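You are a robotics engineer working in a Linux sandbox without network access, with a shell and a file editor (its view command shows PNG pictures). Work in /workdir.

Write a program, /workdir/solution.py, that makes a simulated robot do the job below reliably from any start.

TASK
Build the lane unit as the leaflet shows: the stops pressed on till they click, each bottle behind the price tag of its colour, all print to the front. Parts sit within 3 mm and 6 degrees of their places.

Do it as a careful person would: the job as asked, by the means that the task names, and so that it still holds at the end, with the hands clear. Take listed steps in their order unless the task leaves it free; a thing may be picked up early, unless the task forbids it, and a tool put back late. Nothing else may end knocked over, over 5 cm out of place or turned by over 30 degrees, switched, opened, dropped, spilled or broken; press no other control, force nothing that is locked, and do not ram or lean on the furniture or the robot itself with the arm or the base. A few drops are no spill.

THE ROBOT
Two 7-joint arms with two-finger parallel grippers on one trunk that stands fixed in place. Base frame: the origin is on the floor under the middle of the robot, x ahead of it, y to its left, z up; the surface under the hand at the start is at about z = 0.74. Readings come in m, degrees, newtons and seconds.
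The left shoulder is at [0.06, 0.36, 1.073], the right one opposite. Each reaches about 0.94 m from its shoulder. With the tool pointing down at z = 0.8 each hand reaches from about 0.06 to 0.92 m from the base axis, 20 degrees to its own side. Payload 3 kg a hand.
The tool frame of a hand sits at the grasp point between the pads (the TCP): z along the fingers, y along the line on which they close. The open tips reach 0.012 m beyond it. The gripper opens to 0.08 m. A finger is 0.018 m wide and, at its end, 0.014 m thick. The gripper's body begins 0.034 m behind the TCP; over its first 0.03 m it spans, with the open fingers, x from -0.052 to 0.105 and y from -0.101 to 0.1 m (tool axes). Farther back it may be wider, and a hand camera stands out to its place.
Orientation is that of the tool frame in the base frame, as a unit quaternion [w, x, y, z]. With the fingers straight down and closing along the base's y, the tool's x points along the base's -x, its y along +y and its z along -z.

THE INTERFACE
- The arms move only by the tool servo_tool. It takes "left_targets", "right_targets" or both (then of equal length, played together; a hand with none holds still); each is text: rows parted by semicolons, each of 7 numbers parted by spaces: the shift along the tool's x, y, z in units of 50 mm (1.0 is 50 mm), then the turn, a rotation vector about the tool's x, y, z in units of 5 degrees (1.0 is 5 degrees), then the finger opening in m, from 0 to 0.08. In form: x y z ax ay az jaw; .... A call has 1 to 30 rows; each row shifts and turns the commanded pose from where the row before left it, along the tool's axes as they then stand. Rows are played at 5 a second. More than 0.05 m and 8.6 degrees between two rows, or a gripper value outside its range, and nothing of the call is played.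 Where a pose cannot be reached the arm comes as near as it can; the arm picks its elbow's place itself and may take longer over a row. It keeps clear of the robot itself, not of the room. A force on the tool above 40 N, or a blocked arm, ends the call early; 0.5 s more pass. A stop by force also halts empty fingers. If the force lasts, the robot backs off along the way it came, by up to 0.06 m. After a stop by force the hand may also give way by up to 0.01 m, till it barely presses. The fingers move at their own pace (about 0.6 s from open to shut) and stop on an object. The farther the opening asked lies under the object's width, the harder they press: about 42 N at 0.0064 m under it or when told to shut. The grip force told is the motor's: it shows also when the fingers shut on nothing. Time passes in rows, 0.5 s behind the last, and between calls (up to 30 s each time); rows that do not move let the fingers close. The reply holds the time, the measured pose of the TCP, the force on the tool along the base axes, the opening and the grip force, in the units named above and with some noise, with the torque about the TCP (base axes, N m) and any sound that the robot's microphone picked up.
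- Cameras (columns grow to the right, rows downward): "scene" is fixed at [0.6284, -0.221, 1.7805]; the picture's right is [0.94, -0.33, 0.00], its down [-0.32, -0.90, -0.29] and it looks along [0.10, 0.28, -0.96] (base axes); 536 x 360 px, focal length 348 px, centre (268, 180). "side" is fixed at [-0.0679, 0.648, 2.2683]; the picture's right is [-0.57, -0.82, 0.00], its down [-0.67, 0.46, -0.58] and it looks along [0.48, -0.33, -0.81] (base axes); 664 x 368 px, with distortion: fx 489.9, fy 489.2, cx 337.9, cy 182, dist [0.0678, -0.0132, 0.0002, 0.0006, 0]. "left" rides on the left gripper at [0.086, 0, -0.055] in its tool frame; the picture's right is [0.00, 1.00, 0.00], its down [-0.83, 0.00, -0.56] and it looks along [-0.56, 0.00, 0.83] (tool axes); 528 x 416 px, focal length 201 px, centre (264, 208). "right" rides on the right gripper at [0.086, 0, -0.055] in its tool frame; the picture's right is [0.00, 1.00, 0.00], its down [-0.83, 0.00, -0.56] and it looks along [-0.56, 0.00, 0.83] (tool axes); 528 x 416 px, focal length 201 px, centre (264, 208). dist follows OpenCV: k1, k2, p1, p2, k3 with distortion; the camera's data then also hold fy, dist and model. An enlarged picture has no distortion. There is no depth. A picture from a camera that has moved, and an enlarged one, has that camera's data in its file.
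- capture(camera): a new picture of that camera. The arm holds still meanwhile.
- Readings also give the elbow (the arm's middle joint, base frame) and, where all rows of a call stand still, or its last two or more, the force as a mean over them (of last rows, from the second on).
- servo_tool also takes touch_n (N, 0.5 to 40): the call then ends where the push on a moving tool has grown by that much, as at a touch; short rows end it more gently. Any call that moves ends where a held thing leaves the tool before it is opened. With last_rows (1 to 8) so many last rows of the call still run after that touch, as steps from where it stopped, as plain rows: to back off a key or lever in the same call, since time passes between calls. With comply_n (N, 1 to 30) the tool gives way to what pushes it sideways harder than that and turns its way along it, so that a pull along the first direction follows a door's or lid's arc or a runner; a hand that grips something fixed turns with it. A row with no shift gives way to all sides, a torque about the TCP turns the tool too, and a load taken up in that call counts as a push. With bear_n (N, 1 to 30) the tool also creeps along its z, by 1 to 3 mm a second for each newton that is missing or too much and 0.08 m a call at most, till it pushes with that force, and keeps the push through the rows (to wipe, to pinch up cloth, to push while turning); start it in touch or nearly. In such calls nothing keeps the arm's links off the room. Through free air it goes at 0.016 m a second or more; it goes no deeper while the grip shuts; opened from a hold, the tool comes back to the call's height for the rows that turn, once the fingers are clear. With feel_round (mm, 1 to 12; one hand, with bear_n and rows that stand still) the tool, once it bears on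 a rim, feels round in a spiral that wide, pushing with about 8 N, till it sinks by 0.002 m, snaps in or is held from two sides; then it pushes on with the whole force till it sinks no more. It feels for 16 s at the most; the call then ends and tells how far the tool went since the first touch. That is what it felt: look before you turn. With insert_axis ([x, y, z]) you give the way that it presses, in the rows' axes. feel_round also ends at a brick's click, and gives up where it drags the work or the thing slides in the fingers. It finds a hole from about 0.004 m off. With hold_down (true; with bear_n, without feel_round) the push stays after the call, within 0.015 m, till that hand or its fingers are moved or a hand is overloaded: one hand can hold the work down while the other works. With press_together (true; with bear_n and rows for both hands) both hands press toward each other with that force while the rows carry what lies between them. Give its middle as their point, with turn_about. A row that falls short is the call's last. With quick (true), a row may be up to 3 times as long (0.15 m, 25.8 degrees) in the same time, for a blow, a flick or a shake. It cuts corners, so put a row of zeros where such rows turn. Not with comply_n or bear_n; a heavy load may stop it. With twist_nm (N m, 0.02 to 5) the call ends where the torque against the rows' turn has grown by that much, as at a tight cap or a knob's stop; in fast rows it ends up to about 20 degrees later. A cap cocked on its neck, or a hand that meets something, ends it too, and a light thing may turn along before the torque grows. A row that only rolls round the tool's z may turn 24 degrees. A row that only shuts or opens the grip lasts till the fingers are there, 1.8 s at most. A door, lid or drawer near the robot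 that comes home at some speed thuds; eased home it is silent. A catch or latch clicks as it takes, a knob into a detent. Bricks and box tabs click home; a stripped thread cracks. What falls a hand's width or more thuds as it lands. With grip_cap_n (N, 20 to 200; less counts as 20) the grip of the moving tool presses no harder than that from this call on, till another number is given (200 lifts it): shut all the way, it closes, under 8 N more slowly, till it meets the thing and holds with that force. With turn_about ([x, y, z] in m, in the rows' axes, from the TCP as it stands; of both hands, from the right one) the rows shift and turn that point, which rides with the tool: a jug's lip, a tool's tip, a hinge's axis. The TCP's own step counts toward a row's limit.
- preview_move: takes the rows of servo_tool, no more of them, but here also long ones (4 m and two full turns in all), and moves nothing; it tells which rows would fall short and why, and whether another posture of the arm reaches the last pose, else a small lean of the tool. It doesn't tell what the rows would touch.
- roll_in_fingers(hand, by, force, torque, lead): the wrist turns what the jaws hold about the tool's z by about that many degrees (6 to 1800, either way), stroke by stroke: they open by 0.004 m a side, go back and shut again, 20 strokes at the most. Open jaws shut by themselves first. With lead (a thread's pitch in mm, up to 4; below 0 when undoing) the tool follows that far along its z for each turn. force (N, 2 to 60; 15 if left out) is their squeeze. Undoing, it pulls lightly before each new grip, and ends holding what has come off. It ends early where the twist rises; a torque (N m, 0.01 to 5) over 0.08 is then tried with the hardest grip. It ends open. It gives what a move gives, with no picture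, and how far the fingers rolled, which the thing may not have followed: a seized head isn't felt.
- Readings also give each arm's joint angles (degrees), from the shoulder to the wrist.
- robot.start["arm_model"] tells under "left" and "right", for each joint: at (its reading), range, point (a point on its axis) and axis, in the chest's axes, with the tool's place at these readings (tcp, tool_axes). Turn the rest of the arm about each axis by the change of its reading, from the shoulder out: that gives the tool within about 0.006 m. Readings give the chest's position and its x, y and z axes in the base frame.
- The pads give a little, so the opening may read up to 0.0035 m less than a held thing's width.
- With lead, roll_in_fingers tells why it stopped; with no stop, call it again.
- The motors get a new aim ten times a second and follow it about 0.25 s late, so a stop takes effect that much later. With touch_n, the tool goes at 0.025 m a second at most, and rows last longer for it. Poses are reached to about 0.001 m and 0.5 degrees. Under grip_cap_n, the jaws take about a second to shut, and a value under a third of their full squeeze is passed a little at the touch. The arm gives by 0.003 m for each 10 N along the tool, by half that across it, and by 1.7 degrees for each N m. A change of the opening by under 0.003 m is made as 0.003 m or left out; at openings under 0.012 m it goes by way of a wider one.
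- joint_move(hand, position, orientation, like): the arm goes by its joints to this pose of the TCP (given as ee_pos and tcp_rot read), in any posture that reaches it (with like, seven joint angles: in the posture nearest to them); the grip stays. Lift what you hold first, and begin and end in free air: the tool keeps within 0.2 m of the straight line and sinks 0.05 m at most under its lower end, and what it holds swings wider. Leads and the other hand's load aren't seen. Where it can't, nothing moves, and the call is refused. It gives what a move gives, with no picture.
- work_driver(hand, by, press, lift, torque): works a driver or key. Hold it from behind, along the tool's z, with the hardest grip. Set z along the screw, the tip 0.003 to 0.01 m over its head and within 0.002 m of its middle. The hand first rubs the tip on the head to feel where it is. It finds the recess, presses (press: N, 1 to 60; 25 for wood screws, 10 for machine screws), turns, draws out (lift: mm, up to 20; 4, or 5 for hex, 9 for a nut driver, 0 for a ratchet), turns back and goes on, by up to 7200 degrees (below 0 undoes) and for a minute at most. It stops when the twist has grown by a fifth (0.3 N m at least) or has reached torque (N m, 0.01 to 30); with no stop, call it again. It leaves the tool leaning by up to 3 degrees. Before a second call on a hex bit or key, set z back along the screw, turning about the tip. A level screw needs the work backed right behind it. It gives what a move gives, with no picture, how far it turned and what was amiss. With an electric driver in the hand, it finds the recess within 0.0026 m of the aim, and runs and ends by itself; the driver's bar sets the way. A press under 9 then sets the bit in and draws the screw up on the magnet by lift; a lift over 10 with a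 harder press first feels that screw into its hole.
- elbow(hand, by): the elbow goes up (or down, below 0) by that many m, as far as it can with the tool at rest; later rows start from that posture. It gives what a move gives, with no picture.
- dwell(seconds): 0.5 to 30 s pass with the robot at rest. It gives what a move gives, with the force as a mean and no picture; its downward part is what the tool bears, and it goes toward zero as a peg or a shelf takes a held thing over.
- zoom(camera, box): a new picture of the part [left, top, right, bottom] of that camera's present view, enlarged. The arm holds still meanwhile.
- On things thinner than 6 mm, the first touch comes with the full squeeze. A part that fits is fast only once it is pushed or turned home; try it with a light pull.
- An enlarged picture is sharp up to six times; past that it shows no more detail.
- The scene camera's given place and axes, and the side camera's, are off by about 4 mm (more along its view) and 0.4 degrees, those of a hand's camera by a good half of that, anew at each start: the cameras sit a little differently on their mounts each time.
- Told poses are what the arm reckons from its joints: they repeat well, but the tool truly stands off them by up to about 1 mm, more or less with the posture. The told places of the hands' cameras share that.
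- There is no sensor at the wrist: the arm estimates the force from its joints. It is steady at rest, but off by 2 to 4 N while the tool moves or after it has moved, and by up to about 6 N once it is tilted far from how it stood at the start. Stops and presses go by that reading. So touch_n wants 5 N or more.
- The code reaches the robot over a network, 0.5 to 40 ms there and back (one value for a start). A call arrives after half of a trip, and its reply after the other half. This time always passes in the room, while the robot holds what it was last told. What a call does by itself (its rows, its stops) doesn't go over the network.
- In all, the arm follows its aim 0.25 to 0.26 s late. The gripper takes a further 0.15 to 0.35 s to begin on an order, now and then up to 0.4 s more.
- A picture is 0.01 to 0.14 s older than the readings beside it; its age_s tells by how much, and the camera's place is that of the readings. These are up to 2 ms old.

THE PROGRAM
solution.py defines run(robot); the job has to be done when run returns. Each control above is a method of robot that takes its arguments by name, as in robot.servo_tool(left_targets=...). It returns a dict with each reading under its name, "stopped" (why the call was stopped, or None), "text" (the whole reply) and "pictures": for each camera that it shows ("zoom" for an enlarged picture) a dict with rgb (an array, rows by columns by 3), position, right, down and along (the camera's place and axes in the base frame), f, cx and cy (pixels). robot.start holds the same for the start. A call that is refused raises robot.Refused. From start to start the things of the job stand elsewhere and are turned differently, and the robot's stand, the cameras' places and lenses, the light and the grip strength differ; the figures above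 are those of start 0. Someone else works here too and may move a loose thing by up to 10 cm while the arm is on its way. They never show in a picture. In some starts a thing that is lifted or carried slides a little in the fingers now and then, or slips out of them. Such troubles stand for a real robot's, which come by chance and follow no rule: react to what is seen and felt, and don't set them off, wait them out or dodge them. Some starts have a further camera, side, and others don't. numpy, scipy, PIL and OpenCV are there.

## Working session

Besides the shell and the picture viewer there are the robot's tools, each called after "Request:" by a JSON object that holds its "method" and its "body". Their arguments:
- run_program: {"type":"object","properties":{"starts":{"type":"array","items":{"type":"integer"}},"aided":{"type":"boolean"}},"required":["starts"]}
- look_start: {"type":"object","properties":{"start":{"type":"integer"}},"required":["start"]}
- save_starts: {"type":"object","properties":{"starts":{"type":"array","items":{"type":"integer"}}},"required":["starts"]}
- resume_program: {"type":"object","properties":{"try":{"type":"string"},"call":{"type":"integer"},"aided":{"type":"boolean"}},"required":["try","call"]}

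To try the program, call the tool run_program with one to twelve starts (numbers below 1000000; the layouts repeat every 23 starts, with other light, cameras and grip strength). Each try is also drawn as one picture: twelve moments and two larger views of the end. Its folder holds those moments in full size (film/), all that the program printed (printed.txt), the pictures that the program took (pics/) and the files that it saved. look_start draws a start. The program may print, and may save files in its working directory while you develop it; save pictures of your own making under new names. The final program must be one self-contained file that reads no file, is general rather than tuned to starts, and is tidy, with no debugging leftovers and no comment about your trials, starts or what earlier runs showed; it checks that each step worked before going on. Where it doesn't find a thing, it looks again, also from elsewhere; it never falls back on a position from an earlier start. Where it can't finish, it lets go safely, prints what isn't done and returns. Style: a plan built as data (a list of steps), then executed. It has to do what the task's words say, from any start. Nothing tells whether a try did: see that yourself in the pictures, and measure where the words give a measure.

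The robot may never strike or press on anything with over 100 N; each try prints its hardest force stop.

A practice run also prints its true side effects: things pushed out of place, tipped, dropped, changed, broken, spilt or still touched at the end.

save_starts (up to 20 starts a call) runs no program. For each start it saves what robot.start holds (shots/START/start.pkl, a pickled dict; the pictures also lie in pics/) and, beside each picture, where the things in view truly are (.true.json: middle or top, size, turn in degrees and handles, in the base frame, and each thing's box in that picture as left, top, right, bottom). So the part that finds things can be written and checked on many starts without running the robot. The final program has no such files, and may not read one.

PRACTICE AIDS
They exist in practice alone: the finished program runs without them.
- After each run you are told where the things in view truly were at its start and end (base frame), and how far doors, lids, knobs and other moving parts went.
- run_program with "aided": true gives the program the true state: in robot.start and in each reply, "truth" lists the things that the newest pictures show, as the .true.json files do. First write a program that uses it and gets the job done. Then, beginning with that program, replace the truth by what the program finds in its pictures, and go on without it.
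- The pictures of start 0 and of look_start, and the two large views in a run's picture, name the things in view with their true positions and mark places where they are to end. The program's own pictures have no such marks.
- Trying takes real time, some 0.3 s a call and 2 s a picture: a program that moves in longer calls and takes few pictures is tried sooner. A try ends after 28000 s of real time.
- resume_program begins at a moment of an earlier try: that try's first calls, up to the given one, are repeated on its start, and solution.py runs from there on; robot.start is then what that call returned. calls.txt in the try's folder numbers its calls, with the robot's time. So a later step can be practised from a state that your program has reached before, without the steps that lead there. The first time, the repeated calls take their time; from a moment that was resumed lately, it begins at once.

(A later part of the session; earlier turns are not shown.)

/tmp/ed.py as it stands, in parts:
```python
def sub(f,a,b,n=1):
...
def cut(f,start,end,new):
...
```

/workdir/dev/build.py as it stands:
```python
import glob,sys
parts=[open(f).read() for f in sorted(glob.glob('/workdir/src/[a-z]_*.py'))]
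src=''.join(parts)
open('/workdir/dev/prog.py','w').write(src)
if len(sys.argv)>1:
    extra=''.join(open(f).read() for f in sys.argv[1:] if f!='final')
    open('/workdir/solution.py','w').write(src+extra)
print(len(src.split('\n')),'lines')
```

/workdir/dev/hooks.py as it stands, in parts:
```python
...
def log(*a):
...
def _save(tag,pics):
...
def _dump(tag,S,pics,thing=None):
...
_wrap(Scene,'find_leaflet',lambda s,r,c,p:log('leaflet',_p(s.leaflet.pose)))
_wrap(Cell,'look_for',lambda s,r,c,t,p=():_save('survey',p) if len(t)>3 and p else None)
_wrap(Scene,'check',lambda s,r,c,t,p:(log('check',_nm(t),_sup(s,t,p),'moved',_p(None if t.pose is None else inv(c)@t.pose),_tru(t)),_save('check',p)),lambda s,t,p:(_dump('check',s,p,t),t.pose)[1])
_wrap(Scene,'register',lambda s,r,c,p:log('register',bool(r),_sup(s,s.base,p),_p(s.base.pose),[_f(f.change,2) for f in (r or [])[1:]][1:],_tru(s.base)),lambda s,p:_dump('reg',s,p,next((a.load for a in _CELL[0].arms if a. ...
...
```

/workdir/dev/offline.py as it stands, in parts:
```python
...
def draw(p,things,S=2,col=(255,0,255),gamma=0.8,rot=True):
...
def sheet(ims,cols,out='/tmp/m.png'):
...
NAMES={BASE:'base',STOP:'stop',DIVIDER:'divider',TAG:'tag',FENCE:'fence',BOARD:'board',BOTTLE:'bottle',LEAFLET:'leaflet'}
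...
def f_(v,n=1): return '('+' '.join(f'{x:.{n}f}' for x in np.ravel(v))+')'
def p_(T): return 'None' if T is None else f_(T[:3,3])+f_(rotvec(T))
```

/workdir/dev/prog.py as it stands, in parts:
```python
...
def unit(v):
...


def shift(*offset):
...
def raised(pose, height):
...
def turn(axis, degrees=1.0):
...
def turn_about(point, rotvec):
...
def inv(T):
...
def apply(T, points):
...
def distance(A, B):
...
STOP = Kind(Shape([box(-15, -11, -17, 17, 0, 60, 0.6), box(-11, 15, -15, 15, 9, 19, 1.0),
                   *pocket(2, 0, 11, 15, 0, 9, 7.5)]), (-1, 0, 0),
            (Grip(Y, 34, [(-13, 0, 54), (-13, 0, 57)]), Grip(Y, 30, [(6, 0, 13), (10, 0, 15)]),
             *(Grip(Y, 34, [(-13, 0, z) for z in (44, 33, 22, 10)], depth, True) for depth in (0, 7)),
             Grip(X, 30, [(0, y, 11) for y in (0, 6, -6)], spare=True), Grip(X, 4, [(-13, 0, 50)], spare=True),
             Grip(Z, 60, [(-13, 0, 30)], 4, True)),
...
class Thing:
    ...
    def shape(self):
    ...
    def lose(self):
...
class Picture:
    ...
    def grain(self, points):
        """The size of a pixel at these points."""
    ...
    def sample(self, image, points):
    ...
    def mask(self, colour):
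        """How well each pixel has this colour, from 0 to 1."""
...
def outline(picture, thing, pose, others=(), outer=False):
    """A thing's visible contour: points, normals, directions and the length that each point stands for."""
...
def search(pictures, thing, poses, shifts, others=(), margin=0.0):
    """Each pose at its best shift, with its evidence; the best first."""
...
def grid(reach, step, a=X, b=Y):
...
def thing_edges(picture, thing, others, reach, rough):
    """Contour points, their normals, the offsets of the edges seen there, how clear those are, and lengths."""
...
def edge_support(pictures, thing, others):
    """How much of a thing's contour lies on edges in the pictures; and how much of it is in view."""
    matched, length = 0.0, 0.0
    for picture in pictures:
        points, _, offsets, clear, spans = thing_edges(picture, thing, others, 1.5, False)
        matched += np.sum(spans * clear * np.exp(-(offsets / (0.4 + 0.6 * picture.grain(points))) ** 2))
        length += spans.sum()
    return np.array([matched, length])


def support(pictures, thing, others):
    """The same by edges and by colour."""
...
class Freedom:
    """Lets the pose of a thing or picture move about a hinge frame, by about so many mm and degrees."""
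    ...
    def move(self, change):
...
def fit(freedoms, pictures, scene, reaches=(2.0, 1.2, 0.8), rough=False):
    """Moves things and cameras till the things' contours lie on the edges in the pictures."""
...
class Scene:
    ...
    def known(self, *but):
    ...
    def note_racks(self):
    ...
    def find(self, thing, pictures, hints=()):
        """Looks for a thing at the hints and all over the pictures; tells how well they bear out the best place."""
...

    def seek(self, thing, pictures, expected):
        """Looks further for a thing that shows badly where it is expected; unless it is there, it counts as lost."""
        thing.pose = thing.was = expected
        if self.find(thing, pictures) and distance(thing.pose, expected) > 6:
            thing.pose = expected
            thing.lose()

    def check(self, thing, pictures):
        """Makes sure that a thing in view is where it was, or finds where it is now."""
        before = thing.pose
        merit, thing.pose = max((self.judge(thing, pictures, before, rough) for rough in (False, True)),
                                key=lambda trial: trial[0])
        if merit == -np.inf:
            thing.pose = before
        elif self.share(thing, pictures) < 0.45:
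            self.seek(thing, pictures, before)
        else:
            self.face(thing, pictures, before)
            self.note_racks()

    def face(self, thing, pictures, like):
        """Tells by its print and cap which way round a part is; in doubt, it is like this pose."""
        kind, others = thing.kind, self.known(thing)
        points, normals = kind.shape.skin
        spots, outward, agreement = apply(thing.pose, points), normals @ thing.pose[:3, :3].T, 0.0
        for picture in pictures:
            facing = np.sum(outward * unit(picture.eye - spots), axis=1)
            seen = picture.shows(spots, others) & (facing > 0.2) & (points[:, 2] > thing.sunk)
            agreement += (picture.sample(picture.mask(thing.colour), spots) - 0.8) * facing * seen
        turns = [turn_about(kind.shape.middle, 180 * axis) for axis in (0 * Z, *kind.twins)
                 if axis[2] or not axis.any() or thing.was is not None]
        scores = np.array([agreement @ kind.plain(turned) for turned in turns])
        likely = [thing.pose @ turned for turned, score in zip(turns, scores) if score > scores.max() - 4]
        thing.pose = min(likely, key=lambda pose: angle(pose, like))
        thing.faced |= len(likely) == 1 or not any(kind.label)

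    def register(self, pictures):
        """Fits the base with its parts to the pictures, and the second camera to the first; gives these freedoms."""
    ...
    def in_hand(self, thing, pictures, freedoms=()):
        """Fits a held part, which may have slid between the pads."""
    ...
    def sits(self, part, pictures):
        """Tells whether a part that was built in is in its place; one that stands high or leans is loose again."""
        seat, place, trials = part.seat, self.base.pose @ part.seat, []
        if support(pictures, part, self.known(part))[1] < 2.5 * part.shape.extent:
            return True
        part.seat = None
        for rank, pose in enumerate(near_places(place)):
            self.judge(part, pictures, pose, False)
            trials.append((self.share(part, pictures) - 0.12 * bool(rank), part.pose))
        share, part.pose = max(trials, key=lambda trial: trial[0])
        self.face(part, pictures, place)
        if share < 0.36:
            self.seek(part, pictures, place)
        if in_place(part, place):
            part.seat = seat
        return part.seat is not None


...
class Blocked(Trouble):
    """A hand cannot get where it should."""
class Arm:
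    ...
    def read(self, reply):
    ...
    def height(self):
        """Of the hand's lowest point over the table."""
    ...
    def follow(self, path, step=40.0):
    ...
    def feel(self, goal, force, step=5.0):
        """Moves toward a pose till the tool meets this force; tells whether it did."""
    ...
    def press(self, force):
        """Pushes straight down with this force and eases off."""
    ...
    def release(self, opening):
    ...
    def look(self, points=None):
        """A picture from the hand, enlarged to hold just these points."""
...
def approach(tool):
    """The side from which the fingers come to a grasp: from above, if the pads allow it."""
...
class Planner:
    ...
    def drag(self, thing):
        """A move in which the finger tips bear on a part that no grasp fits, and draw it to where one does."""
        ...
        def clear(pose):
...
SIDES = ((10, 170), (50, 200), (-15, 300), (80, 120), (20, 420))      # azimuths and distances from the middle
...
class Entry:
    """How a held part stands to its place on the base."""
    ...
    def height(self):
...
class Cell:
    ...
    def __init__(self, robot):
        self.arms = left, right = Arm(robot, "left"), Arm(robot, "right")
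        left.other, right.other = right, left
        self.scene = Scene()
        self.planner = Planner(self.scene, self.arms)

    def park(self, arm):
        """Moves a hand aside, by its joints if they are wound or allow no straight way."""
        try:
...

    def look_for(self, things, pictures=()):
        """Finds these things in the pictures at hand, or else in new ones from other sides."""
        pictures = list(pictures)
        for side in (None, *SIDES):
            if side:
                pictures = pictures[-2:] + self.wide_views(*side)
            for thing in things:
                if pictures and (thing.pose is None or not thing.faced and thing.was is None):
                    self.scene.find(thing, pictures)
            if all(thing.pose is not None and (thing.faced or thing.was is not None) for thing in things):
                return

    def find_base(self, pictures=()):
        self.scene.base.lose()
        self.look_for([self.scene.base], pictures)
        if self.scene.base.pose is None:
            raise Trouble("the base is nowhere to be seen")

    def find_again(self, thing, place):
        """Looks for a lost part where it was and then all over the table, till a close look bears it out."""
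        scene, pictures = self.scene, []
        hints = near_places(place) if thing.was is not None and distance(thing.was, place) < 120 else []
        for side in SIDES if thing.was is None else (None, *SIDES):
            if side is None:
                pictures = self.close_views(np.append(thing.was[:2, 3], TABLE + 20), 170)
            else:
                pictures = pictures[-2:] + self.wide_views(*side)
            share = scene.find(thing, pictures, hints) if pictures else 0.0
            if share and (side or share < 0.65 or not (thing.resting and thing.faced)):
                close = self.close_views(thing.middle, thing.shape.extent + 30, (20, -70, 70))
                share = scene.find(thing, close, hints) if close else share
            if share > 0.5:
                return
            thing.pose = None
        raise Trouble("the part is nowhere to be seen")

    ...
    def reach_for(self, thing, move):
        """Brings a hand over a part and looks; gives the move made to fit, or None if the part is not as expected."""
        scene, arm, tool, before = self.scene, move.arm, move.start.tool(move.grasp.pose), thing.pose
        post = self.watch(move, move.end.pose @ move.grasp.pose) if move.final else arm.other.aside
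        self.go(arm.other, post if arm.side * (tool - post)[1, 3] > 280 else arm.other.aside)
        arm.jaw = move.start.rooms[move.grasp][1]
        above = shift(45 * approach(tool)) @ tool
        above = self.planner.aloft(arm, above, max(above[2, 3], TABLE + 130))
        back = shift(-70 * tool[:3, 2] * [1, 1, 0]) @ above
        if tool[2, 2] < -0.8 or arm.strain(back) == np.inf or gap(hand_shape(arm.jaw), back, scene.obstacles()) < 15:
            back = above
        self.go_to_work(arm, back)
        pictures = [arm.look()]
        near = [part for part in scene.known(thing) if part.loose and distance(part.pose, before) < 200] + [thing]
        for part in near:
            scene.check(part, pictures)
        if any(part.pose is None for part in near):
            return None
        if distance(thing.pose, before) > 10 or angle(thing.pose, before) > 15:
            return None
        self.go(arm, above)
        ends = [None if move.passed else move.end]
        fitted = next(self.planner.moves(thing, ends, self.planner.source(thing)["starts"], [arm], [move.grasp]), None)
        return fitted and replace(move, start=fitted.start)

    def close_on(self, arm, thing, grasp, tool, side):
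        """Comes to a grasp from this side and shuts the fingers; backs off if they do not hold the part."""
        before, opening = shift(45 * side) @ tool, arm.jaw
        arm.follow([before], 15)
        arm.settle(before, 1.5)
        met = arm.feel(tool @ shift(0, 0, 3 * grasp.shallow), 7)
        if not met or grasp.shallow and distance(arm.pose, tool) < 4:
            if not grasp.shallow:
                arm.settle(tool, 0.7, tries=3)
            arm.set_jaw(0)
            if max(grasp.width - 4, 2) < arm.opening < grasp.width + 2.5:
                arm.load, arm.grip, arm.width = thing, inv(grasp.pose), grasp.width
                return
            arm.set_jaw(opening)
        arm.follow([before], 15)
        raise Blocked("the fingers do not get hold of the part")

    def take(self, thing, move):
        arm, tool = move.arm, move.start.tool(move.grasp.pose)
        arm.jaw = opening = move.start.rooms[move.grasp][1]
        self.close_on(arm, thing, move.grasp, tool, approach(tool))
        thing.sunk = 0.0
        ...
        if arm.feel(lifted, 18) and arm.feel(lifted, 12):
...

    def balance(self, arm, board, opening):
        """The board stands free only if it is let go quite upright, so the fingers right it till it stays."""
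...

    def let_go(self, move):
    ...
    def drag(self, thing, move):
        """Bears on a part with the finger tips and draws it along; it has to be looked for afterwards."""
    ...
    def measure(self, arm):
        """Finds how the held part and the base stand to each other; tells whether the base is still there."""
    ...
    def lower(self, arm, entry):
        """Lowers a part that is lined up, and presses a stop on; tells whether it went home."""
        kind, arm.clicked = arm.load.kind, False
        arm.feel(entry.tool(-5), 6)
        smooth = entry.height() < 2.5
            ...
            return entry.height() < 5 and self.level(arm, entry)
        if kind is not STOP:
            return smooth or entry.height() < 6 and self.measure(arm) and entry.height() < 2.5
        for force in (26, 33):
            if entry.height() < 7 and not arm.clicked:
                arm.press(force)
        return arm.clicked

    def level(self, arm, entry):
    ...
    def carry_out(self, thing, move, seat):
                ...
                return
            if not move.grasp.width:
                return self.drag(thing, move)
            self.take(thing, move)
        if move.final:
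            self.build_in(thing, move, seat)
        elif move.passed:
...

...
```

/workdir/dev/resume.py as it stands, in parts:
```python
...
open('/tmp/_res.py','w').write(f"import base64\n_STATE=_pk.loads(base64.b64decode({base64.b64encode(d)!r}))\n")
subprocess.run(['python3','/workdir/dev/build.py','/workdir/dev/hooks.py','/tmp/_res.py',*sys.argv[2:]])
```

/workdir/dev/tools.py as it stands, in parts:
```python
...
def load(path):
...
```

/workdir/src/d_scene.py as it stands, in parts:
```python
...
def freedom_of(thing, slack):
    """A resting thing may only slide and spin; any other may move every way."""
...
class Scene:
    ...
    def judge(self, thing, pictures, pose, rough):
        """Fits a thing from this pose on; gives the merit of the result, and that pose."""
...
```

```bash
cd /workdir && cp -r src /tmp/src_bak_c1 && cp dev/prog.py /tmp/prog_old.py && cat > /tmp/e1.py <<'EOF'
exec(open('/tmp/ed.py').read())
g='/workdir/src/g_cell.py'; d='/workdir/src/d_scene.py'
sub(g,"""        self.planner = Planner(self.scene, self.arms)

    def park""","""        self.planner = Planner(self.scene, self.arms)
        self.seen = set()        # the parts that have had a close look since the fingers last reached for one

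    def park""")
sub(g,"""    def look_for(self, things, pictures=()):
        \"\"\"Finds these things in the pictures at hand, or else in new ones from other sides.\"\"\"""",
"""    def look_for(self, things, pictures=(), least=0.0):
        \"\"\"Finds these things in the pictures at hand, or else in new ones from other sides.\"\"\"""")
sub(g,"""                    self.scene.find(thing, pictures)
            if all(""","""                    if self.scene.find(thing, pictures) < least:
                        thing.pose = None
            if all(""")
sub(g,"self.look_for([self.scene.base], pictures)","self.look_for([self.scene.base], pictures, 0.4)")
sub(g,"""            if share > 0.5:
                return
""","""            if share > 0.5:
                return self.seen.add(thing)
""")
sub(g,"""        pictures = [arm.look()]
        near = [part for part in scene.known(thing) if part.loose and distance(part.pose, before) < 200] + [thing]
        for part in near:
            scene.check(part, pictures)
        if any(part.pose is None for part in near):
            return None
""","""        near = [part for part in scene.known(thing) if part.loose and distance(part.pose, before) < 200] + [thing]
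        near, pictures = [part for part in near if part not in self.seen], [arm.look()]
        self.seen.update(near)
        for part in near:
            scene.check(part, pictures, 0 if part is thing else 6)
        if any(part.pose is None for part in near):
            return None
""")
sub(g,"""        before, opening = shift(45 * side) @ tool, arm.jaw
""","""        before, opening, arm.clicked = shift(45 * side) @ tool, arm.jaw, False
""")
cut(g,"    def take(self, thing, move):","    def balance(","""    def take(self, thing, move, seat):
        \"\"\"Grasps a part and lifts it; a stop that has fallen onto its post is pressed on there.\"\"\"
        arm, tool = move.arm, move.start.tool(move.grasp.pose)
        arm.jaw = opening = move.start.rooms[move.grasp][1]
        self.close_on(arm, thing, move.grasp, tool, approach(tool))
        if thing.kind is STOP and move.final and distance(thing.pose, move.end.pose) < 4:
            if self.press_on(arm, Entry(arm, self.scene.base, seat)):
                thing.seat = seat
                return self.let_go(move)
        thing.sunk = 0.0
        lifted = raised(arm.pose, 20 + max(thing.kind.rack, 0 if thing.resting else thing.kind.rim, -arm.height))
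        if arm.feel(lifted, 18) and arm.feel(lifted, 12):
            arm.release(opening)
            thing.lose()
            raise Blocked("the part is stuck")

""")
sub(g,"""        kind, arm.clicked = arm.load.kind, False
""","""        kind = arm.load.kind
""")
sub(g,"""        if kind is not STOP:
            return smooth or entry.height() < 6 and self.measure(arm) and entry.height() < 2.5
        for force in (26, 33):
            if entry.height() < 7 and not arm.clicked:
                arm.press(force)
        return arm.clicked
""","""        if kind is STOP:
            return self.press_on(arm, entry)
        return smooth or entry.height() < 6 and self.measure(arm) and entry.height() < 2.5

    @staticmethod
    def press_on(arm, entry):
        \"\"\"Presses a stop on till it clicks; one that stays silent is fast only if it bears a light pull.\"\"\"
        for force in (26, 33):
            if entry.height() < 7 and not arm.clicked:
                arm.press(force)
        pressed = arm.pose
        if arm.clicked or entry.height() > 4 or not arm.feel(raised(pressed, 8), 8):
            return arm.clicked
        arm.follow([pressed], 15)
        return True
""")
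sub(g,"""            if not move.grasp.width:
                return self.drag(thing, move)
            self.take(thing, move)
        if move.final:
""","""            self.seen.clear()
            if not move.grasp.width:
                return self.drag(thing, move)
            self.take(thing, move, seat)
        if not move.arm.load:
            return
        if move.final:
""")
sub(d,'''    def check(self, thing, pictures):
        """Makes sure that a thing in view is where it was, or finds where it is now."""
''','''    def check(self, thing, pictures, slack):
        """Makes sure that a thing in view is within the slack of where it was, or finds where it is now."""
''')
sub(d,"""        else:
            self.face(thing, pictures, before)
            self.note_racks()
""","""        else:
            if distance(thing.pose, before) < slack:
                thing.pose = before
            self.face(thing, pictures, before)
            self.note_racks()
""")
h='/workdir/dev/hooks.py'
sub(h,"lambda s,r,c,t,p:(log('check',","lambda s,r,c,t,p,k:(log('check',")
sub(h,"lambda s,t,p:(_dump('check',s,p,t),t.pose)[1]","lambda s,t,p,k:(_dump('check',s,p,t),t.pose)[1]")
sub(h,"lambda s,r,c,t,p=():_save('survey',p)","lambda s,r,c,t,p=(),l=0:_save('survey',p)")
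EOF
python3 /tmp/e1.py; cat /tmp/ed.py; cat dev/drops.py; ls runs/027*/ | grep -c pkl; cat dev/fuzz.py | head -70
```

```text
def sub(f,a,b,n=1):
    f='/workdir/src/'+f+'.py'
    s=open(f).read(); assert s.count(a)==n,(f,a,s.count(a)); open(f,'w').write(s.replace(a,b))
def cut(f,start,end,new):
    f='/workdir/src/'+f+'.py'
    s=open(f).read(); i=s.index(start); j=s.index(end,i) if end else len(s); open(f,'w').write(s[:i]+new+s[j:])

# ---- practice only: let parts go at random moments of the carry
_RNG=[None]; _DROPPED=set(); _ARMED=[None]; _RATE={None:0.6}
def _tk(s,r,c,thing,move):
    if _RNG[0] is None: _RNG[0]=np.random.default_rng(int(abs(thing.pose[0,3])*1000))
    _ARMED[0]=None
    if thing not in _DROPPED and _RNG[0].random()<_RATE.get(thing.kind,_RATE[None]):
        _DROPPED.add(thing); _ARMED[0]=_RNG[0].choice([0,_RNG[0].random(),_RNG[0].random(),_RNG[0].random(),1])
_wrap(Cell,'take',_tk)
_fo=Arm.follow
def _follow(s,path,step=40.0):
    if s.load and _ARMED[0] is not None:
        rows=s.rows([s.pose,*path],step)[:26]; k=int(_ARMED[0]*len(rows)); _ARMED[0]=None
        rows=np.vstack([np.zeros((2,6)),rows,np.zeros((3,6))]); key=s.name+'_targets'
        a=s.targets(rows[:k+1])[key]; s.jaw=s.width+6; b=s.targets(rows[k+1:k+4])[key]
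        t=s.load; s.load=None; s.call(s.robot.servo_tool,**{key:a+';'+b}); t.pose=s.pose@s.grip
        log('DROPPED',_nm(t),_p(t.pose)); t.lose(); raise Trouble('dropped on purpose')
    return _fo(s,path,step)
Arm.follow=_follow
_SKIP=Counter(); _un=undone
def undone(cell,plan): return [s for s in _un(cell,plan) if _SKIP[id(s.seat)]<5 or any(a.load and a.load.kind is s.kind for a in cell.arms) and _SKIP[id(s.seat)]<7]
_in2=Cell.install
def _install2(cell,thing,seat):
    try: return _in2(cell,thing,seat)
    except Trouble:
        _SKIP[id(seat)]+=1
        if _SKIP[id(seat)]==5:
            log('TROUBLE GIVEN UP',_nm(thing),_p(thing.pose)); thing.was=None
            with suppress(Trouble): cell.back_off(True)
        raise
Cell.install=_install2
1743
import sys; sys.path.insert(0,'/workdir/dev')
from plan_test import *
from multiprocessing import Pool
Arm.can_follow=lambda s,p:True
def drop(t,pose,obst,rng):
    sh=t.shape; com=np.array([-3.5,0,17.]) if t.kind is STOP else sh.middle
    near=[(s,T) for s,T in obst if s.nearest(apply(inv(T),apply(pose,sh.middle)[None]*[1,1,0]+[0,0,TABLE+20]),300)<sh.extent+70]
    g=lambda T:gap(sh,T,near,8)
    while g(pose)<0.2: pose=raised(pose,5)
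    while (d:=g(pose))>0.25: pose=raised(pose,-max(d-0.2,0.1))
    for size,n in ((6,250),(3,350),(1.2,300),(0.5,150)):
        for _ in range(n):
            s=rng.normal(0,size,6)*rng.random(); s[2]*=0.3; s[5]*=0.4; c=apply(pose,com)
            T=turn_about(c,s[3:]*40/sh.extent)@pose
            T=shift(s[0]*.3,s[1]*.3,-abs(s[2]))@T
            if apply(T,sh.corners)[:,2].min()<TABLE+0.05: T=on_table(sh,T,0.05)
            if apply(T,com)[2]<c[2]-0.04*np.linalg.norm(s[:2])*.3 and g(T)>0: pose=T
    flat=on_table(sh,levelled(pose))
    if angle(flat,pose)<4 and abs(flat[2,3]-pose[2,3])<3: pose=flat
    return pose
DROP[0]=drop
def make(seed):
    rng=np.random.default_rng(seed); i=seed%23
    S,arms=scene_of(i); P=Planner(S,arms); k=rng.integers(len(SEQ)-1)
    for j,(kind,seat) in enumerate(SEQ[:k+1]):
        c=[p for p in S.parts if p.kind is kind and p.seat is None and p.pose is not None]
        if not c:
            if j==k: return None
            continue
        t=min(c,key=lambda p:distance(p.pose,S.base.pose))
        if j<k: t.seat=seat; t.sunk=0
    goal=Stand(S.base.pose@seat,(8,5)); m=P.route(t,goal)
    if not m or m.passed: return None
    a=m.arm; a.other.pose=a.other.aside; a.load,a.grip,a.width,a.jaw,a.opening=t,inv(m.grasp.pose),m.grasp.width,0,m.grasp.width
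    a.pose=raised(m.start.tool(m.grasp.pose),20+kind.rack); t.sunk=0
    try: path=[a.pose]*3+P.way(a,raised(m.end.pose@m.grasp.pose,kind.rim+35))
    except Blocked: return None
    path+=[path[-1]]*2
    pose=path[rng.integers(len(path))]@a.grip; h=pose[2,3]-TABLE; a.load=None; a.pose=a.aside
    pose=shift(*rng.normal(0,5+0.2*h,2),0)@turn_about(apply(pose,t.shape.middle),rng.normal(0,rng.choice([10,40,90]),3))@pose
    pose=drop(t,pose,S.obstacles(t),rng)
    return seed,i,k,[(p.pose,p.seat,p.sunk) for p in S.parts],S.parts.index(t),pose
def restore(case):
    seed,i,k,parts,n,pose=case; S,arms=scene_of(i)
    for p,v in zip(S.parts,parts): p.pose,p.seat,p.sunk=v
    t=S.parts[n]; t.pose=t.was=pose
    for a in arms: a.pose=a.aside
    return S,Planner(S,arms),t,SEQ[k][1]
def test(case):
    S,P,t,seat=restore(case); t0=time.time(); info=f"{case[0]} {NAMES[t.kind]} at{f_(t.middle-S.base.pose[:3,3],0)} up{f_(t.pose[2,:3],2)} {'rest' if t.resting else 'odd'} r{min(np.linalg.norm((t.middle-a.shoulder)[:2]) for a in P.arms):.0f}"
    r=play(P,t,seat,False)
    return NAMES[t.kind],'NONE' not in r and r[-1] not in '~>',info,r,time.time()-t0
if __name__=='__main__':
    if sys.argv[1]=='make':
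        R=[r for r in Pool(2).map(make,range(int(sys.argv[2])),4) if r]; pickle.dump(R,open('/workdir/dev/cases.pkl','wb')); print(len(R))
    else:
        C=pickle.load(open('/workdir/dev/cases.pkl','rb'))
        if sys.argv[1]=='failed': bad=pickle.load(open('/tmp/bad.pkl','rb')); C=[c for c in C if c[0] in bad]
        R=Pool(2).map(test,C,2)
        for n in sorted({r[0] for r in R}):
            r=[x for x in R if x[0]==n]; print(n,sum(x[1] for x in r),'of',len(r),'max time',round(max(x[4] for x in r)))
            for x in r:
                if not x[1] or sys.argv[2:]: print('    ',x[2],x[3])
        if sys.argv[1]=='all': pickle.dump([c[0] for c,r in zip(C,R) if not r[1]],open('/tmp/bad.pkl','wb'))Traceback (most recent call last):
  File "/tmp/e1.py", line 3, in <module>
    sub(g,"""        self.planner = Planner(self.scene, self.arms)
    ~~~^^^^^^^^^^^^^^^^^^^^^^^^^^^^^^^^^^^^^^^^^^^^^^^^^^^^^^^^^^^
    
    
    ...<2 lines>...
    
    
        def park""")
        ^^^^^^^^^^^^
  File "<string>", line 3, in sub
FileNotFoundError: [Errno 2] No such file or directory: '/workdir/src//workdir/src/g_cell.py.py'
```

```bash
cd /workdir && sed -i "s#g='/workdir/src/g_cell.py'; d='/workdir/src/d_scene.py'#g='g_cell'; d='d_scene'#; s#h='/workdir/dev/hooks.py'#h='../dev/hooks'#; s#if not move.arm.load:#if thing.seat is not None:#" /tmp/e1.py && python3 /tmp/e1.py && sed -i 's/def _tk(s,r,c,thing,move):/def _tk(s,r,c,thing,move,seat):/' dev/drops.py && python3 dev/build.py && cat > /tmp/t40.py <<'EOF'
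# compare share at the accepted pose for several variants of the support measure, over all check / find / sits snapshots
import sys; sys.path.insert(0,'/workdir/dev')
from offline import *
import glob,re
from multiprocessing import Pool
def parts(pics,t,S,cap,fore):
    others=S.known(t); R=np.zeros((2,2))
    for p in pics:
        P,n,off,cl,sp=thing_edges(p,t,others,1.5,False)
        if not len(P): continue
        _,_,T,_=outline(p,t,t.pose,others)
        if fore: sp=sp*np.linalg.norm(np.cross(T,unit(P-p.eye)),axis=1)
        if cap: sp=sp*(apply(inv(t.pose),P)[:,2]<t.kind.cap+1)
        R[0]+=[np.sum(sp*cl*np.exp(-(off/(0.4+0.6*p.grain(P)))**2)),sp.sum()]
        P,n,T,sp=outline(p,t,t.pose,others,outer=True)
        if not len(P): continue
        if fore: sp=sp*np.linalg.norm(np.cross(T,unit(P-p.eye)),axis=1)
        st=np.maximum(1.2*p.grain(P),1)[:,None]*n
        i,o=(p.sample(p.mask(t.colour),P+s*st) for s in (-1,1))
        R[1]+=[(i-o)@sp,(1-np.minimum(i,o))@sp]
    m,l=R.mean(0); return m/max(l,1),l/t.shape.extent
def one(f):
    try: S,pics,t=load(f)
    except Exception as e: return None
    if t is None or t.pose is None: return None
    b=t.pose; m,t.pose=max((S.judge(t,pics,b,r) for r in (False,True)),key=lambda x:x[0])
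    good=t.pose; out=[parts(pics,t,S,c,fo) for c,fo in ((0,0),(1,0),(1,1))]
    t.pose=shift(9,9,0)@turn_about(t.middle,25*Z)@good; fit([freedom_of(t,1)],pics,S.known(t)); bad=[parts(pics,t,S,c,fo) for c,fo in ((0,0),(1,0),(1,1))]
    return f,NAMES[t.kind],out,bad
if __name__=='__main__':
    F=[f for f in sorted(glob.glob('/workdir/runs/027*/s*_check.pkl')) if 'start53' not in f]
    R=[r for r in Pool(2).map(one,F,4) if r]
    pickle.dump(R,open('/tmp/t40.pkl','wb'))
    for n in sorted({r[1] for r in R}):
        A=np.array([r[2] for r in R if r[1]==n]); B=np.array([r[3] for r in R if r[1]==n])
        print(n,len(A))
        for k in range(3): print('   ',k,'share',f_(np.percentile(A[:,k,0],[0,5,25,50]),2),'len',f_(np.percentile(A[:,k,1],[0,5,25,50])),'wrong',f_(np.percentile(B[:,k,0],[50,90,100]),2))
EOF
OMP_NUM_THREADS=1 timeout 550 python3 /tmp/t40.py
```

```text
2048 lines
board 10
    0 share (0.55 0.55 0.56 0.62) len (2.9 3.0 3.4 3.7) wrong (0.08 0.12 0.13)
    1 share (0.55 0.55 0.56 0.62) len (2.9 3.0 3.4 3.7) wrong (0.08 0.12 0.13)
    2 share (0.52 0.53 0.55 0.60) len (1.8 1.8 1.9 2.0) wrong (0.09 0.13 0.14)
bottle 133
    0 share (0.07 0.10 0.11 0.12) len (4.4 4.6 4.6 4.6) wrong (0.00 0.13 0.43)
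    1 share (0.02 0.03 0.04 0.05) len (3.5 3.7 3.7 3.7) wrong (0.00 0.15 0.46)
    2 share (0.02 0.03 0.04 0.05) len (1.3 1.3 1.3 1.3) wrong (0.00 0.14 0.44)
divider 44
    0 share (0.94 0.96 0.97 0.98) len (2.4 2.6 2.9 4.1) wrong (0.05 0.07 0.08)
    1 share (0.94 0.96 0.97 0.98) len (2.4 2.6 2.9 4.1) wrong (0.05 0.07 0.08)
    2 share (0.93 0.97 0.98 0.98) len (1.8 2.0 2.2 3.2) wrong (0.06 0.08 0.09)
fence 62
    0 share (0.86 0.87 0.90 0.92) len (2.5 2.5 4.0 4.4) wrong (0.04 0.07 0.10)
    1 share (0.86 0.87 0.90 0.92) len (2.5 2.5 4.0 4.4) wrong (0.04 0.07 0.10)
    2 share (0.87 0.89 0.93 0.94) len (1.9 1.9 3.4 3.4) wrong (0.04 0.08 0.10)
stop 52
    0 share (0.18 0.60 0.77 0.84) len (4.8 4.9 5.1 5.2) wrong (0.12 0.27 0.32)
    1 share (0.18 0.60 0.77 0.84) len (4.8 4.9 5.1 5.2) wrong (0.12 0.27 0.32)
    2 share (0.22 0.58 0.77 0.83) len (3.4 3.5 3.6 3.8) wrong (0.12 0.23 0.28)
tag 37
    0 share (0.50 0.65 0.81 0.86) len (2.6 3.3 5.8 7.9) wrong (0.01 0.11 0.15)
    1 share (0.50 0.65 0.81 0.86) len (2.6 3.3 5.8 7.9) wrong (0.01 0.11 0.15)
    2 share (0.54 0.64 0.79 0.86) len (1.6 2.2 3.9 6.3) wrong (0.01 0.08 0.13)
```

```bash
cd /workdir && cat > /tmp/t41.py <<'EOF'
import sys; sys.path.insert(0,'/workdir/dev'); sys.path.insert(0,'/tmp')
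from t40 import *
R=pickle.load(open('/tmp/t40.pkl','rb'))
n54=0
for f,n,g,b in R:
    if n=='bottle' or g[0][0]<0.55:
        if 'start54' in f and n=='bottle':
            n54+=1
            if n54>4: continue
        print(f[14:],n,f_(np.array(g)[:,0],2),f_(np.array(g)[:,1]),f_(np.array(b)[:,0],2))
ims=[]
for f in ['027_start54/s471_check','027_start60/s595_check']:
    S,pics,t=load(f'/workdir/runs/{f}.pkl'); ims.append(draw(pics[0],[t],1.6))
sheet(ims,2)
EOF
python3 /tmp/t41.py; grep -h "find bottle" runs/027_start60/log.txt | cut -c1-120 | head -30
```

```text
027_start41/s100_check.pkl stop (0.18 0.18 0.22) (6.2 6.2 3.4) (0.09 0.09 0.07)
027_start41/s723_check.pkl bottle (0.79 0.83 0.84) (8.1 7.2 5.5) (-0.00 -0.00 -0.00)
027_start41/s759_check.pkl bottle (0.83 0.85 0.86) (8.3 7.4 5.9) (0.12 0.13 0.12)
027_start41/s791_check.pkl bottle (0.63 0.72 0.74) (5.1 4.1 2.7) (0.01 0.01 0.01)
027_start41/s809_check.pkl bottle (0.76 0.79 0.80) (5.1 4.1 3.2) (0.00 -0.03 -0.02)
027_start52/s460_check.pkl bottle (0.61 0.63 0.64) (7.9 7.0 4.6) (0.04 0.04 0.05)
027_start52/s490_check.pkl bottle (0.12 0.12 0.08) (4.6 3.7 1.5) (0.07 0.09 0.06)
027_start52/s505_check.pkl bottle (0.32 0.32 0.43) (5.7 4.8 2.7) (0.09 0.10 0.06)
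027_start52/s520_check.pkl bottle (0.11 0.11 0.07) (4.6 3.7 1.5) (0.06 0.07 0.06)
027_start52/s535_check.pkl bottle (0.31 0.32 0.43) (5.8 4.9 2.7) (0.07 0.08 0.05)
027_start52/s569_check.pkl bottle (0.41 0.47 0.51) (5.1 4.1 2.7) (0.14 0.17 0.14)
027_start52/s600_check.pkl bottle (0.56 0.56 0.59) (4.4 3.5 2.2) (0.03 -0.00 -0.00)
027_start52/s640_check.pkl bottle (0.86 0.91 0.92) (8.3 7.4 6.6) (0.22 0.22 0.23)
027_start52/s658_check.pkl bottle (0.51 0.57 0.57) (5.0 4.1 2.4) (0.01 0.01 0.02)
027_start54/s1005_check.pkl bottle (0.10 0.04 0.03) (4.6 3.7 1.3) (0.00 -0.00 -0.00)
027_start54/s1030_check.pkl bottle (0.11 0.04 0.04) (4.6 3.7 1.3) (0.00 0.00 0.00)
027_start54/s1055_check.pkl bottle (0.11 0.04 0.03) (4.6 3.7 1.3) (0.00 0.00 0.00)
027_start54/s1080_check.pkl bottle (0.13 0.05 0.05) (4.6 3.7 1.3) (0.00 0.00 0.00)
027_start54/s245_check.pkl tag (0.50 0.50 0.54) (8.0 8.0 6.4) (-0.02 -0.02 -0.02)
027_start55/s367_check.pkl bottle (0.74 0.78 0.80) (8.3 7.4 6.0) (0.02 0.02 0.02)
027_start55/s399_check.pkl bottle (0.71 0.78 0.80) (8.0 7.1 5.2) (0.11 0.12 0.10)
027_start55/s429_check.pkl bottle (0.85 0.91 0.91) (8.2 7.3 6.6) (-0.01 -0.01 -0.01)
027_start55/s446_check.pkl bottle (0.56 0.63 0.62) (4.9 3.9 2.0) (0.01 0.00 0.01)
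027_start55/s468_check.pkl bottle (0.51 0.62 0.56) (4.9 3.9 2.0) (0.27 0.30 0.25)
027_start56/s386_check.pkl bottle (0.79 0.85 0.86) (8.3 7.4 5.8) (0.06 0.07 0.06)
027_start56/s414_check.pkl bottle (0.69 0.74 0.76) (8.0 7.1 5.0) (0.05 0.04 0.05)
027_start56/s438_check.pkl bottle (0.68 0.73 0.75) (5.1 4.1 3.2) (0.03 0.02 0.03)
027_start57/s368_check.pkl bottle (0.86 0.88 0.88) (8.2 7.3 5.6) (0.02 0.02 0.02)
027_start57/s401_check.pkl bottle (0.84 0.89 0.90) (8.2 7.3 5.7) (0.20 0.21 0.19)
027_start57/s438_check.pkl bottle (0.67 0.75 0.77) (5.1 4.2 3.1) (0.14 0.16 0.15)
027_start58/s372_check.pkl bottle (0.72 0.80 0.81) (8.2 7.3 5.5) (0.01 0.01 0.01)
027_start58/s407_check.pkl bottle (0.48 0.46 0.53) (8.0 7.0 4.2) (0.03 0.03 0.04)
027_start58/s433_check.pkl bottle (0.30 0.25 0.24) (4.6 3.7 1.4) (0.01 0.01 0.04)
027_start58/s451_check.pkl bottle (0.69 0.77 0.77) (5.1 4.2 2.8) (0.15 0.18 0.15)
027_start59/s419_check.pkl bottle (0.79 0.86 0.86) (8.1 7.3 5.7) (0.05 0.05 0.06)
027_start59/s449_check.pkl bottle (0.66 0.72 0.73) (5.1 4.2 3.1) (0.43 0.46 0.44)
027_start59/s475_check.pkl bottle (0.86 0.93 0.94) (8.4 7.5 6.7) (0.27 0.30 0.30)
027_start60/s1303_check.pkl bottle (0.39 0.46 0.46) (5.0 4.0 2.4) (0.02 0.02 0.04)
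027_start60/s349_check.pkl bottle (0.65 0.69 0.71) (7.9 7.0 4.9) (0.01 0.00 0.01)
027_start60/s379_check.pkl bottle (0.67 0.71 0.72) (5.1 4.1 3.0) (0.19 0.21 0.20)
027_start60/s409_check.pkl bottle (0.23 0.28 0.38) (4.5 3.6 1.4) (0.00 0.00 0.00)
027_start60/s412_check.pkl bottle (0.42 0.49 0.45) (4.8 3.9 1.9) (0.12 0.14 0.11)
027_start60/s456_check.pkl bottle (0.40 0.49 0.43) (4.7 3.7 2.0) (0.15 0.17 0.16)
027_start60/s465_check.pkl bottle (0.16 0.20 0.40) (4.6 3.6 1.3) (0.01 0.01 0.03)
027_start60/s479_check.pkl bottle (0.41 0.49 0.43) (4.7 3.8 2.0) (0.13 0.15 0.14)
027_start60/s507_check.pkl bottle (0.36 0.42 0.43) (4.9 3.9 2.1) (0.12 0.14 0.15)
027_start60/s531_check.pkl bottle (0.40 0.48 0.47) (4.9 3.9 2.1) (0.23 0.28 0.26)
027_start60/s566_check.pkl bottle (0.41 0.47 0.48) (5.0 4.1 2.5) (0.03 0.03 0.04)
027_start60/s595_check.pkl bottle (0.36 0.42 0.43) (5.0 4.1 2.6) (0.03 0.03 0.04)
027_start60/s859_check.pkl bottle (0.38 0.45 0.47) (5.0 4.1 2.6) (0.03 0.03 0.04)
027_start60/s945_check.pkl bottle (0.37 0.44 0.44) (5.0 4.1 2.5) (0.03 0.02 0.04)
027_start61/s373_check.pkl bottle (0.70 0.75 0.77) (8.0 7.1 4.8) (0.13 0.14 0.12)
027_start61/s399_check.pkl bottle (0.82 0.88 0.89) (8.3 7.5 6.6) (0.13 0.15 0.15)
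027_start61/s430_check.pkl bottle (0.63 0.64 0.68) (7.8 6.8 4.1) (0.16 0.17 0.14)
027_start62/s119_check.pkl stop (0.40 0.40 0.38) (5.5 5.5 4.3) (0.07 0.07 0.08)
027_start62/s395_check.pkl bottle (0.69 0.74 0.76) (8.1 7.2 5.5) (0.11 0.11 0.10)
027_start62/s424_check.pkl bottle (0.69 0.77 0.78) (8.3 7.4 6.0) (0.03 0.03 0.04)
027_start62/s456_check.pkl bottle (0.63 0.69 0.70) (5.1 4.2 3.2) (0.01 0.00 0.00)
[14] find bottle/orange sup 0.57 e 0.56 len 23.4 (791.1 -210.0 740.0)(-0.0 0.0 2.8)   25s 
[14] find bottle/yellow sup 0.58 e 0.58 len 28.2 (842.4 -233.0 740.0)(0.0 0.0 -27.5)   21s 
[14] find bottle/green sup 0.61 e 0.49 len 20.4 (938.9 -150.3 740.0)(0.0 0.0 134.1)   22s 
[409] find bottle/green sup 0.26 e 0.26 len 4.6 (940.6 -150.8 740.0)(0.0 -0.0 133.6) UNFACED  4s 
[412] find bottle/green sup 0.45 e 0.35 len 4.8 (943.7 -147.1 740.0)(0.0 -0.0 138.8) UNFACED  1s 
[456] find bottle/green sup 0.42 e 0.31 len 4.8 (943.8 -144.4 740.0)(-0.0 0.0 143.1) UNFACED  1s 
[465] find bottle/green LOST None UNFACED  3s 
[474] find bottle/green sup 0.67 e 0.57 len 16.7 (939.8 -150.7 740.0)(-0.0 0.0 138.2)   10s 
[479] find bottle/green sup 0.42 e 0.33 len 4.8 (944.4 -145.4 740.0)(-0.0 -0.0 135.2) UNFACED  2s 
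[492] find bottle/green sup 0.61 e 0.50 len 17.1 (939.8 -150.7 740.0)(-0.0 -0.0 138.4)   13s 
[498] find bottle/green sup 0.64 e 0.51 len 12.2 (939.2 -150.9 740.0)(-0.0 -0.0 139.7)   6s 
[507] find bottle/green sup 0.42 e 0.36 len 4.8 (943.8 -143.2 740.0)(-0.0 -0.0 147.7)   4s 
[516] find bottle/green sup 0.60 e 0.50 len 17.0 (940.2 -150.6 740.0)(0.0 -0.0 137.3)   20s 
[522] find bottle/green sup 0.63 e 0.49 len 12.3 (939.5 -150.6 740.0)(-0.0 -0.0 139.2)   12s 
[531] find bottle/green sup 0.40 e 0.30 len 4.9 (940.0 -148.7 740.0)(-0.0 -0.0 136.9)   4s 
[566] find bottle/green sup 0.65 e 0.53 len 4.6 (626.5 -128.5 746.0)(-8.9 -2.5 39.1) UNFACED ODD 1s 
[577] find bottle/green sup 0.56 e 0.50 len 20.6 (617.8 -119.3 740.0)(0.0 0.0 40.6)   9s 
[590] find bottle/green sup 0.48 e 0.40 len 21.7 (618.1 -119.5 740.0)(0.0 -0.0 39.8)   10s 
[595] find bottle/green sup 0.46 e 0.37 len 4.8 (624.7 -124.1 740.0)(0.0 -0.0 50.3) UNFACED  1s 
[606] find bottle/green sup 0.59 e 0.54 len 20.7 (617.9 -119.4 740.0)(-0.0 -0.0 40.9)   5s 
[619] find bottle/green sup 0.46 e 0.36 len 21.7 (618.1 -119.5 740.0)(0.0 -0.0 39.2)   9s 
[625] find bottle/green sup 0.58 e 0.55 len 29.1 (617.7 -119.4 740.0)(0.0 0.0 41.3)   7s 
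[638] find bottle/green sup 0.49 e 0.42 len 21.7 (617.9 -119.7 740.0)(-0.0 -0.0 40.0)   6s 
[644] find bottle/green sup 0.55 e 0.51 len 26.3 (617.9 -119.0 740.0)(-0.0 -0.0 38.9)   7s 
[657] find bottle/green sup 0.44 e 0.36 len 21.6 (617.8 -120.0 740.0)(0.0 -0.0 40.1)   5s 
[663] find bottle/green sup 0.62 e 0.58 len 21.1 (617.2 -119.0 740.0)(-0.0 0.0 41.1)   5s 
[676] find bottle/green sup 0.45 e 0.37 len 21.6 (617.9 -119.6 740.0)(-0.0 0.0 40.3)   5s 
[682] find bottle/green sup 0.58 e 0.56 len 18.8 (617.2 -118.9 740.0)(-0.0 -0.0 41.5)   6s 
[695] find bottle/green sup 0.47 e 0.40 len 21.5 (618.3 -119.3 740.0)(0.0 0.0 39.6)   5s 
[701] find bottle/green sup 0.57 e 0.53 len 20.6 (617.1 -119.2 740.0)(-0.0 -0.0 41.5)   7s 
```

View /tmp/m.png

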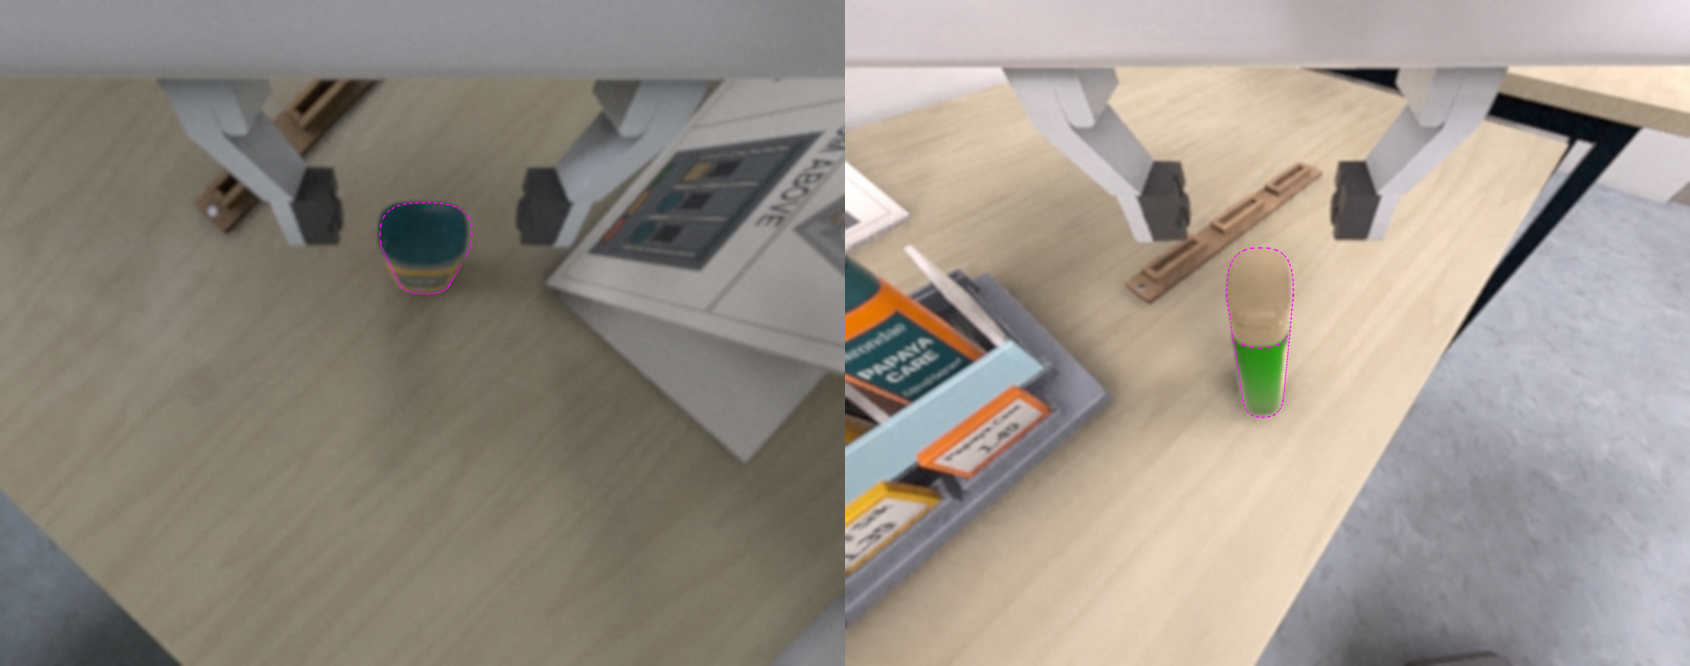

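```bash
cd /workdir && cat > /tmp/e2.py <<'EOF'
exec(open('/tmp/ed.py').read())
g='g_cell'; d='d_scene'; c='c_vision'
cut(d,"    def seek(","    def face(",'''    def check(self, thing, pictures, roughly):
        """Makes sure that a thing in view is where it was, or finds where it is now; else it counts as lost."""
        before = thing.pose
        merit, thing.pose = max((self.judge(thing, pictures, before, rough) for rough in (False, True)),
                                key=lambda trial: trial[0])
        share = self.share(thing, pictures)
        if merit == -np.inf or roughly and share > 0.25 and distance(thing.pose, before) < 6:
            thing.pose = before
        elif share < 0.45:
            thing.pose = before
            thing.lose()
        else:
            self.face(thing, pictures, before)
            self.note_racks()

''')
sub(d,"""        if share < 0.36:
            self.seek(part, pictures, place)
""","""        if share < 0.36:
            part.pose = part.was = place
            if self.find(part, pictures) and distance(part.pose, place) > 6:
                part.pose = place
                part.lose()
""")
sub(g,"scene.check(part, pictures, 0 if part is thing else 6)","scene.check(part, pictures, roughly=part is not thing)")
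sub(g,"""        for side in SIDES if thing.was is None else (None, *SIDES):
""","""        for count, side in enumerate(SIDES if thing.was is None else (None, *SIDES)):
""")
sub(g,"            if share > 0.5:\n","            if share > 0.5 - 0.025 * count:\n")
sub(c,"""        matched += np.sum(spans * clear""","""        spans = spans * (apply(inv(thing.pose), points)[:, 2] < thing.kind.cap + 1)
        matched += np.sum(spans * clear""")
h='../dev/hooks'
sub(h,"lambda s,r,c,t,p,k:(log('check',","lambda s,r,c,t,p,roughly:(log('check',")
sub(h,"lambda s,t,p,k:(_dump('check',s,p,t),t.pose)[1]","lambda s,t,p,roughly:(_dump('check',s,p,t),t.pose)[1]")
EOF
python3 /tmp/e2.py && python3 dev/build.py && cat > /tmp/t42.py <<'EOF'
import sys; sys.path.insert(0,'/workdir/dev')
from offline import *
f='/workdir/runs/027_start53/s061_reg.pkl'
S,pics,t=load(f); fr=S.register(pics); tool=pics[0].tool; expected=t.pose; others=S.known(t)
pivots = [tool @ turn(Y, pivot) @ inv(tool) @ expected for pivot in range(-30, 31, 5)]
slid = search(pics, t, pivots, grid(20, 2, tool[:3, 0], tool[:3, 2]), others)
rel=lambda T:p_(inv(tool)@T@inv(expected)@tool)
for sc,T in slid: print(round(sc,1),rel(T))
ims=[]
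for d in (0,5,10,15):
  for rough in (0,1):
    t.pose=raised(expected,-d)
    if rough: fit([Freedom(t, tool, t.kind.play)], pics, others, (4, 2.5), rough=True)
    fit([Freedom(t, tool, t.kind.play)], pics, others, (2.5, 1.5, 1.0))
    m,l=support(pics,t,others); print(d,rough,rel(t.pose),round(m-.3*l,1),round(m/l,2),round(l))
    if (d,rough)==(10,0): ims=[draw(p,[t],1.6) for p in pics]
t.pose=expected; S.in_hand(t,pics,fr); m,l=support(pics,t,others); print(rel(t.pose),m-.3*l,m/l,l)
sheet(ims,2)
EOF
python3 /tmp/t42.py
```

```text
2045 lines
95.8 (10.0 0.0 8.0)(-0.0 30.0 0.0)
91.6 (14.0 0.0 4.0)(-0.0 25.0 0.0)
86.7 (16.0 0.0 2.0)(-0.0 20.0 0.0)
85.2 (20.0 0.0 0.0)(-0.0 15.0 -0.0)
58.2 (20.0 0.0 8.0)(-0.0 10.0 0.0)
46.1 (-4.0 0.0 18.0)(-0.0 -0.0 0.0)
43.4 (2.0 0.0 -8.0)(-0.0 -5.0 -0.0)
41.6 (-0.0 0.0 16.0)(0.0 5.0 -0.0)
39.9 (-6.0 0.0 20.0)(-0.0 -15.0 -0.0)
32.2 (8.0 0.0 -12.0)(-0.0 -20.0 0.0)
31.1 (6.0 0.0 -8.0)(0.0 -10.0 0.0)
29.6 (12.0 0.0 -16.0)(0.0 -25.0 -0.0)
25.2 (14.0 0.0 4.0)(-0.0 -30.0 0.0)
0 0 (3.5 0.0 -0.8)(-0.1 -1.1 -0.8) 8.6 0.34 200
0 1 (1.9 -0.3 -0.8)(-0.5 2.1 -0.5) 5.1 0.33 190
5 0 (4.9 -0.0 3.7)(-0.0 -1.2 0.0) -6.3 0.27 212
5 1 (2.5 -0.1 -0.1)(-0.2 1.6 -0.7) 7.1 0.34 198
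10 0 (5.1 -0.1 8.7)(0.4 1.9 2.1) 26.5 0.42 230
10 1 (7.0 -0.1 9.6)(0.1 -0.1 -0.3) 75.3 0.62 239
15 0 (5.7 -0.0 12.5)(-0.4 -0.1 -0.7) 16.2 0.37 223
15 1 (6.9 -0.2 9.6)(-0.3 -0.1 -0.2) 72.7 0.6 239
(6.9 0.4 9.7)(-1.2 39.4 -1.0) 50.37000159406402 0.47038242476884684 295.6290923925963
```

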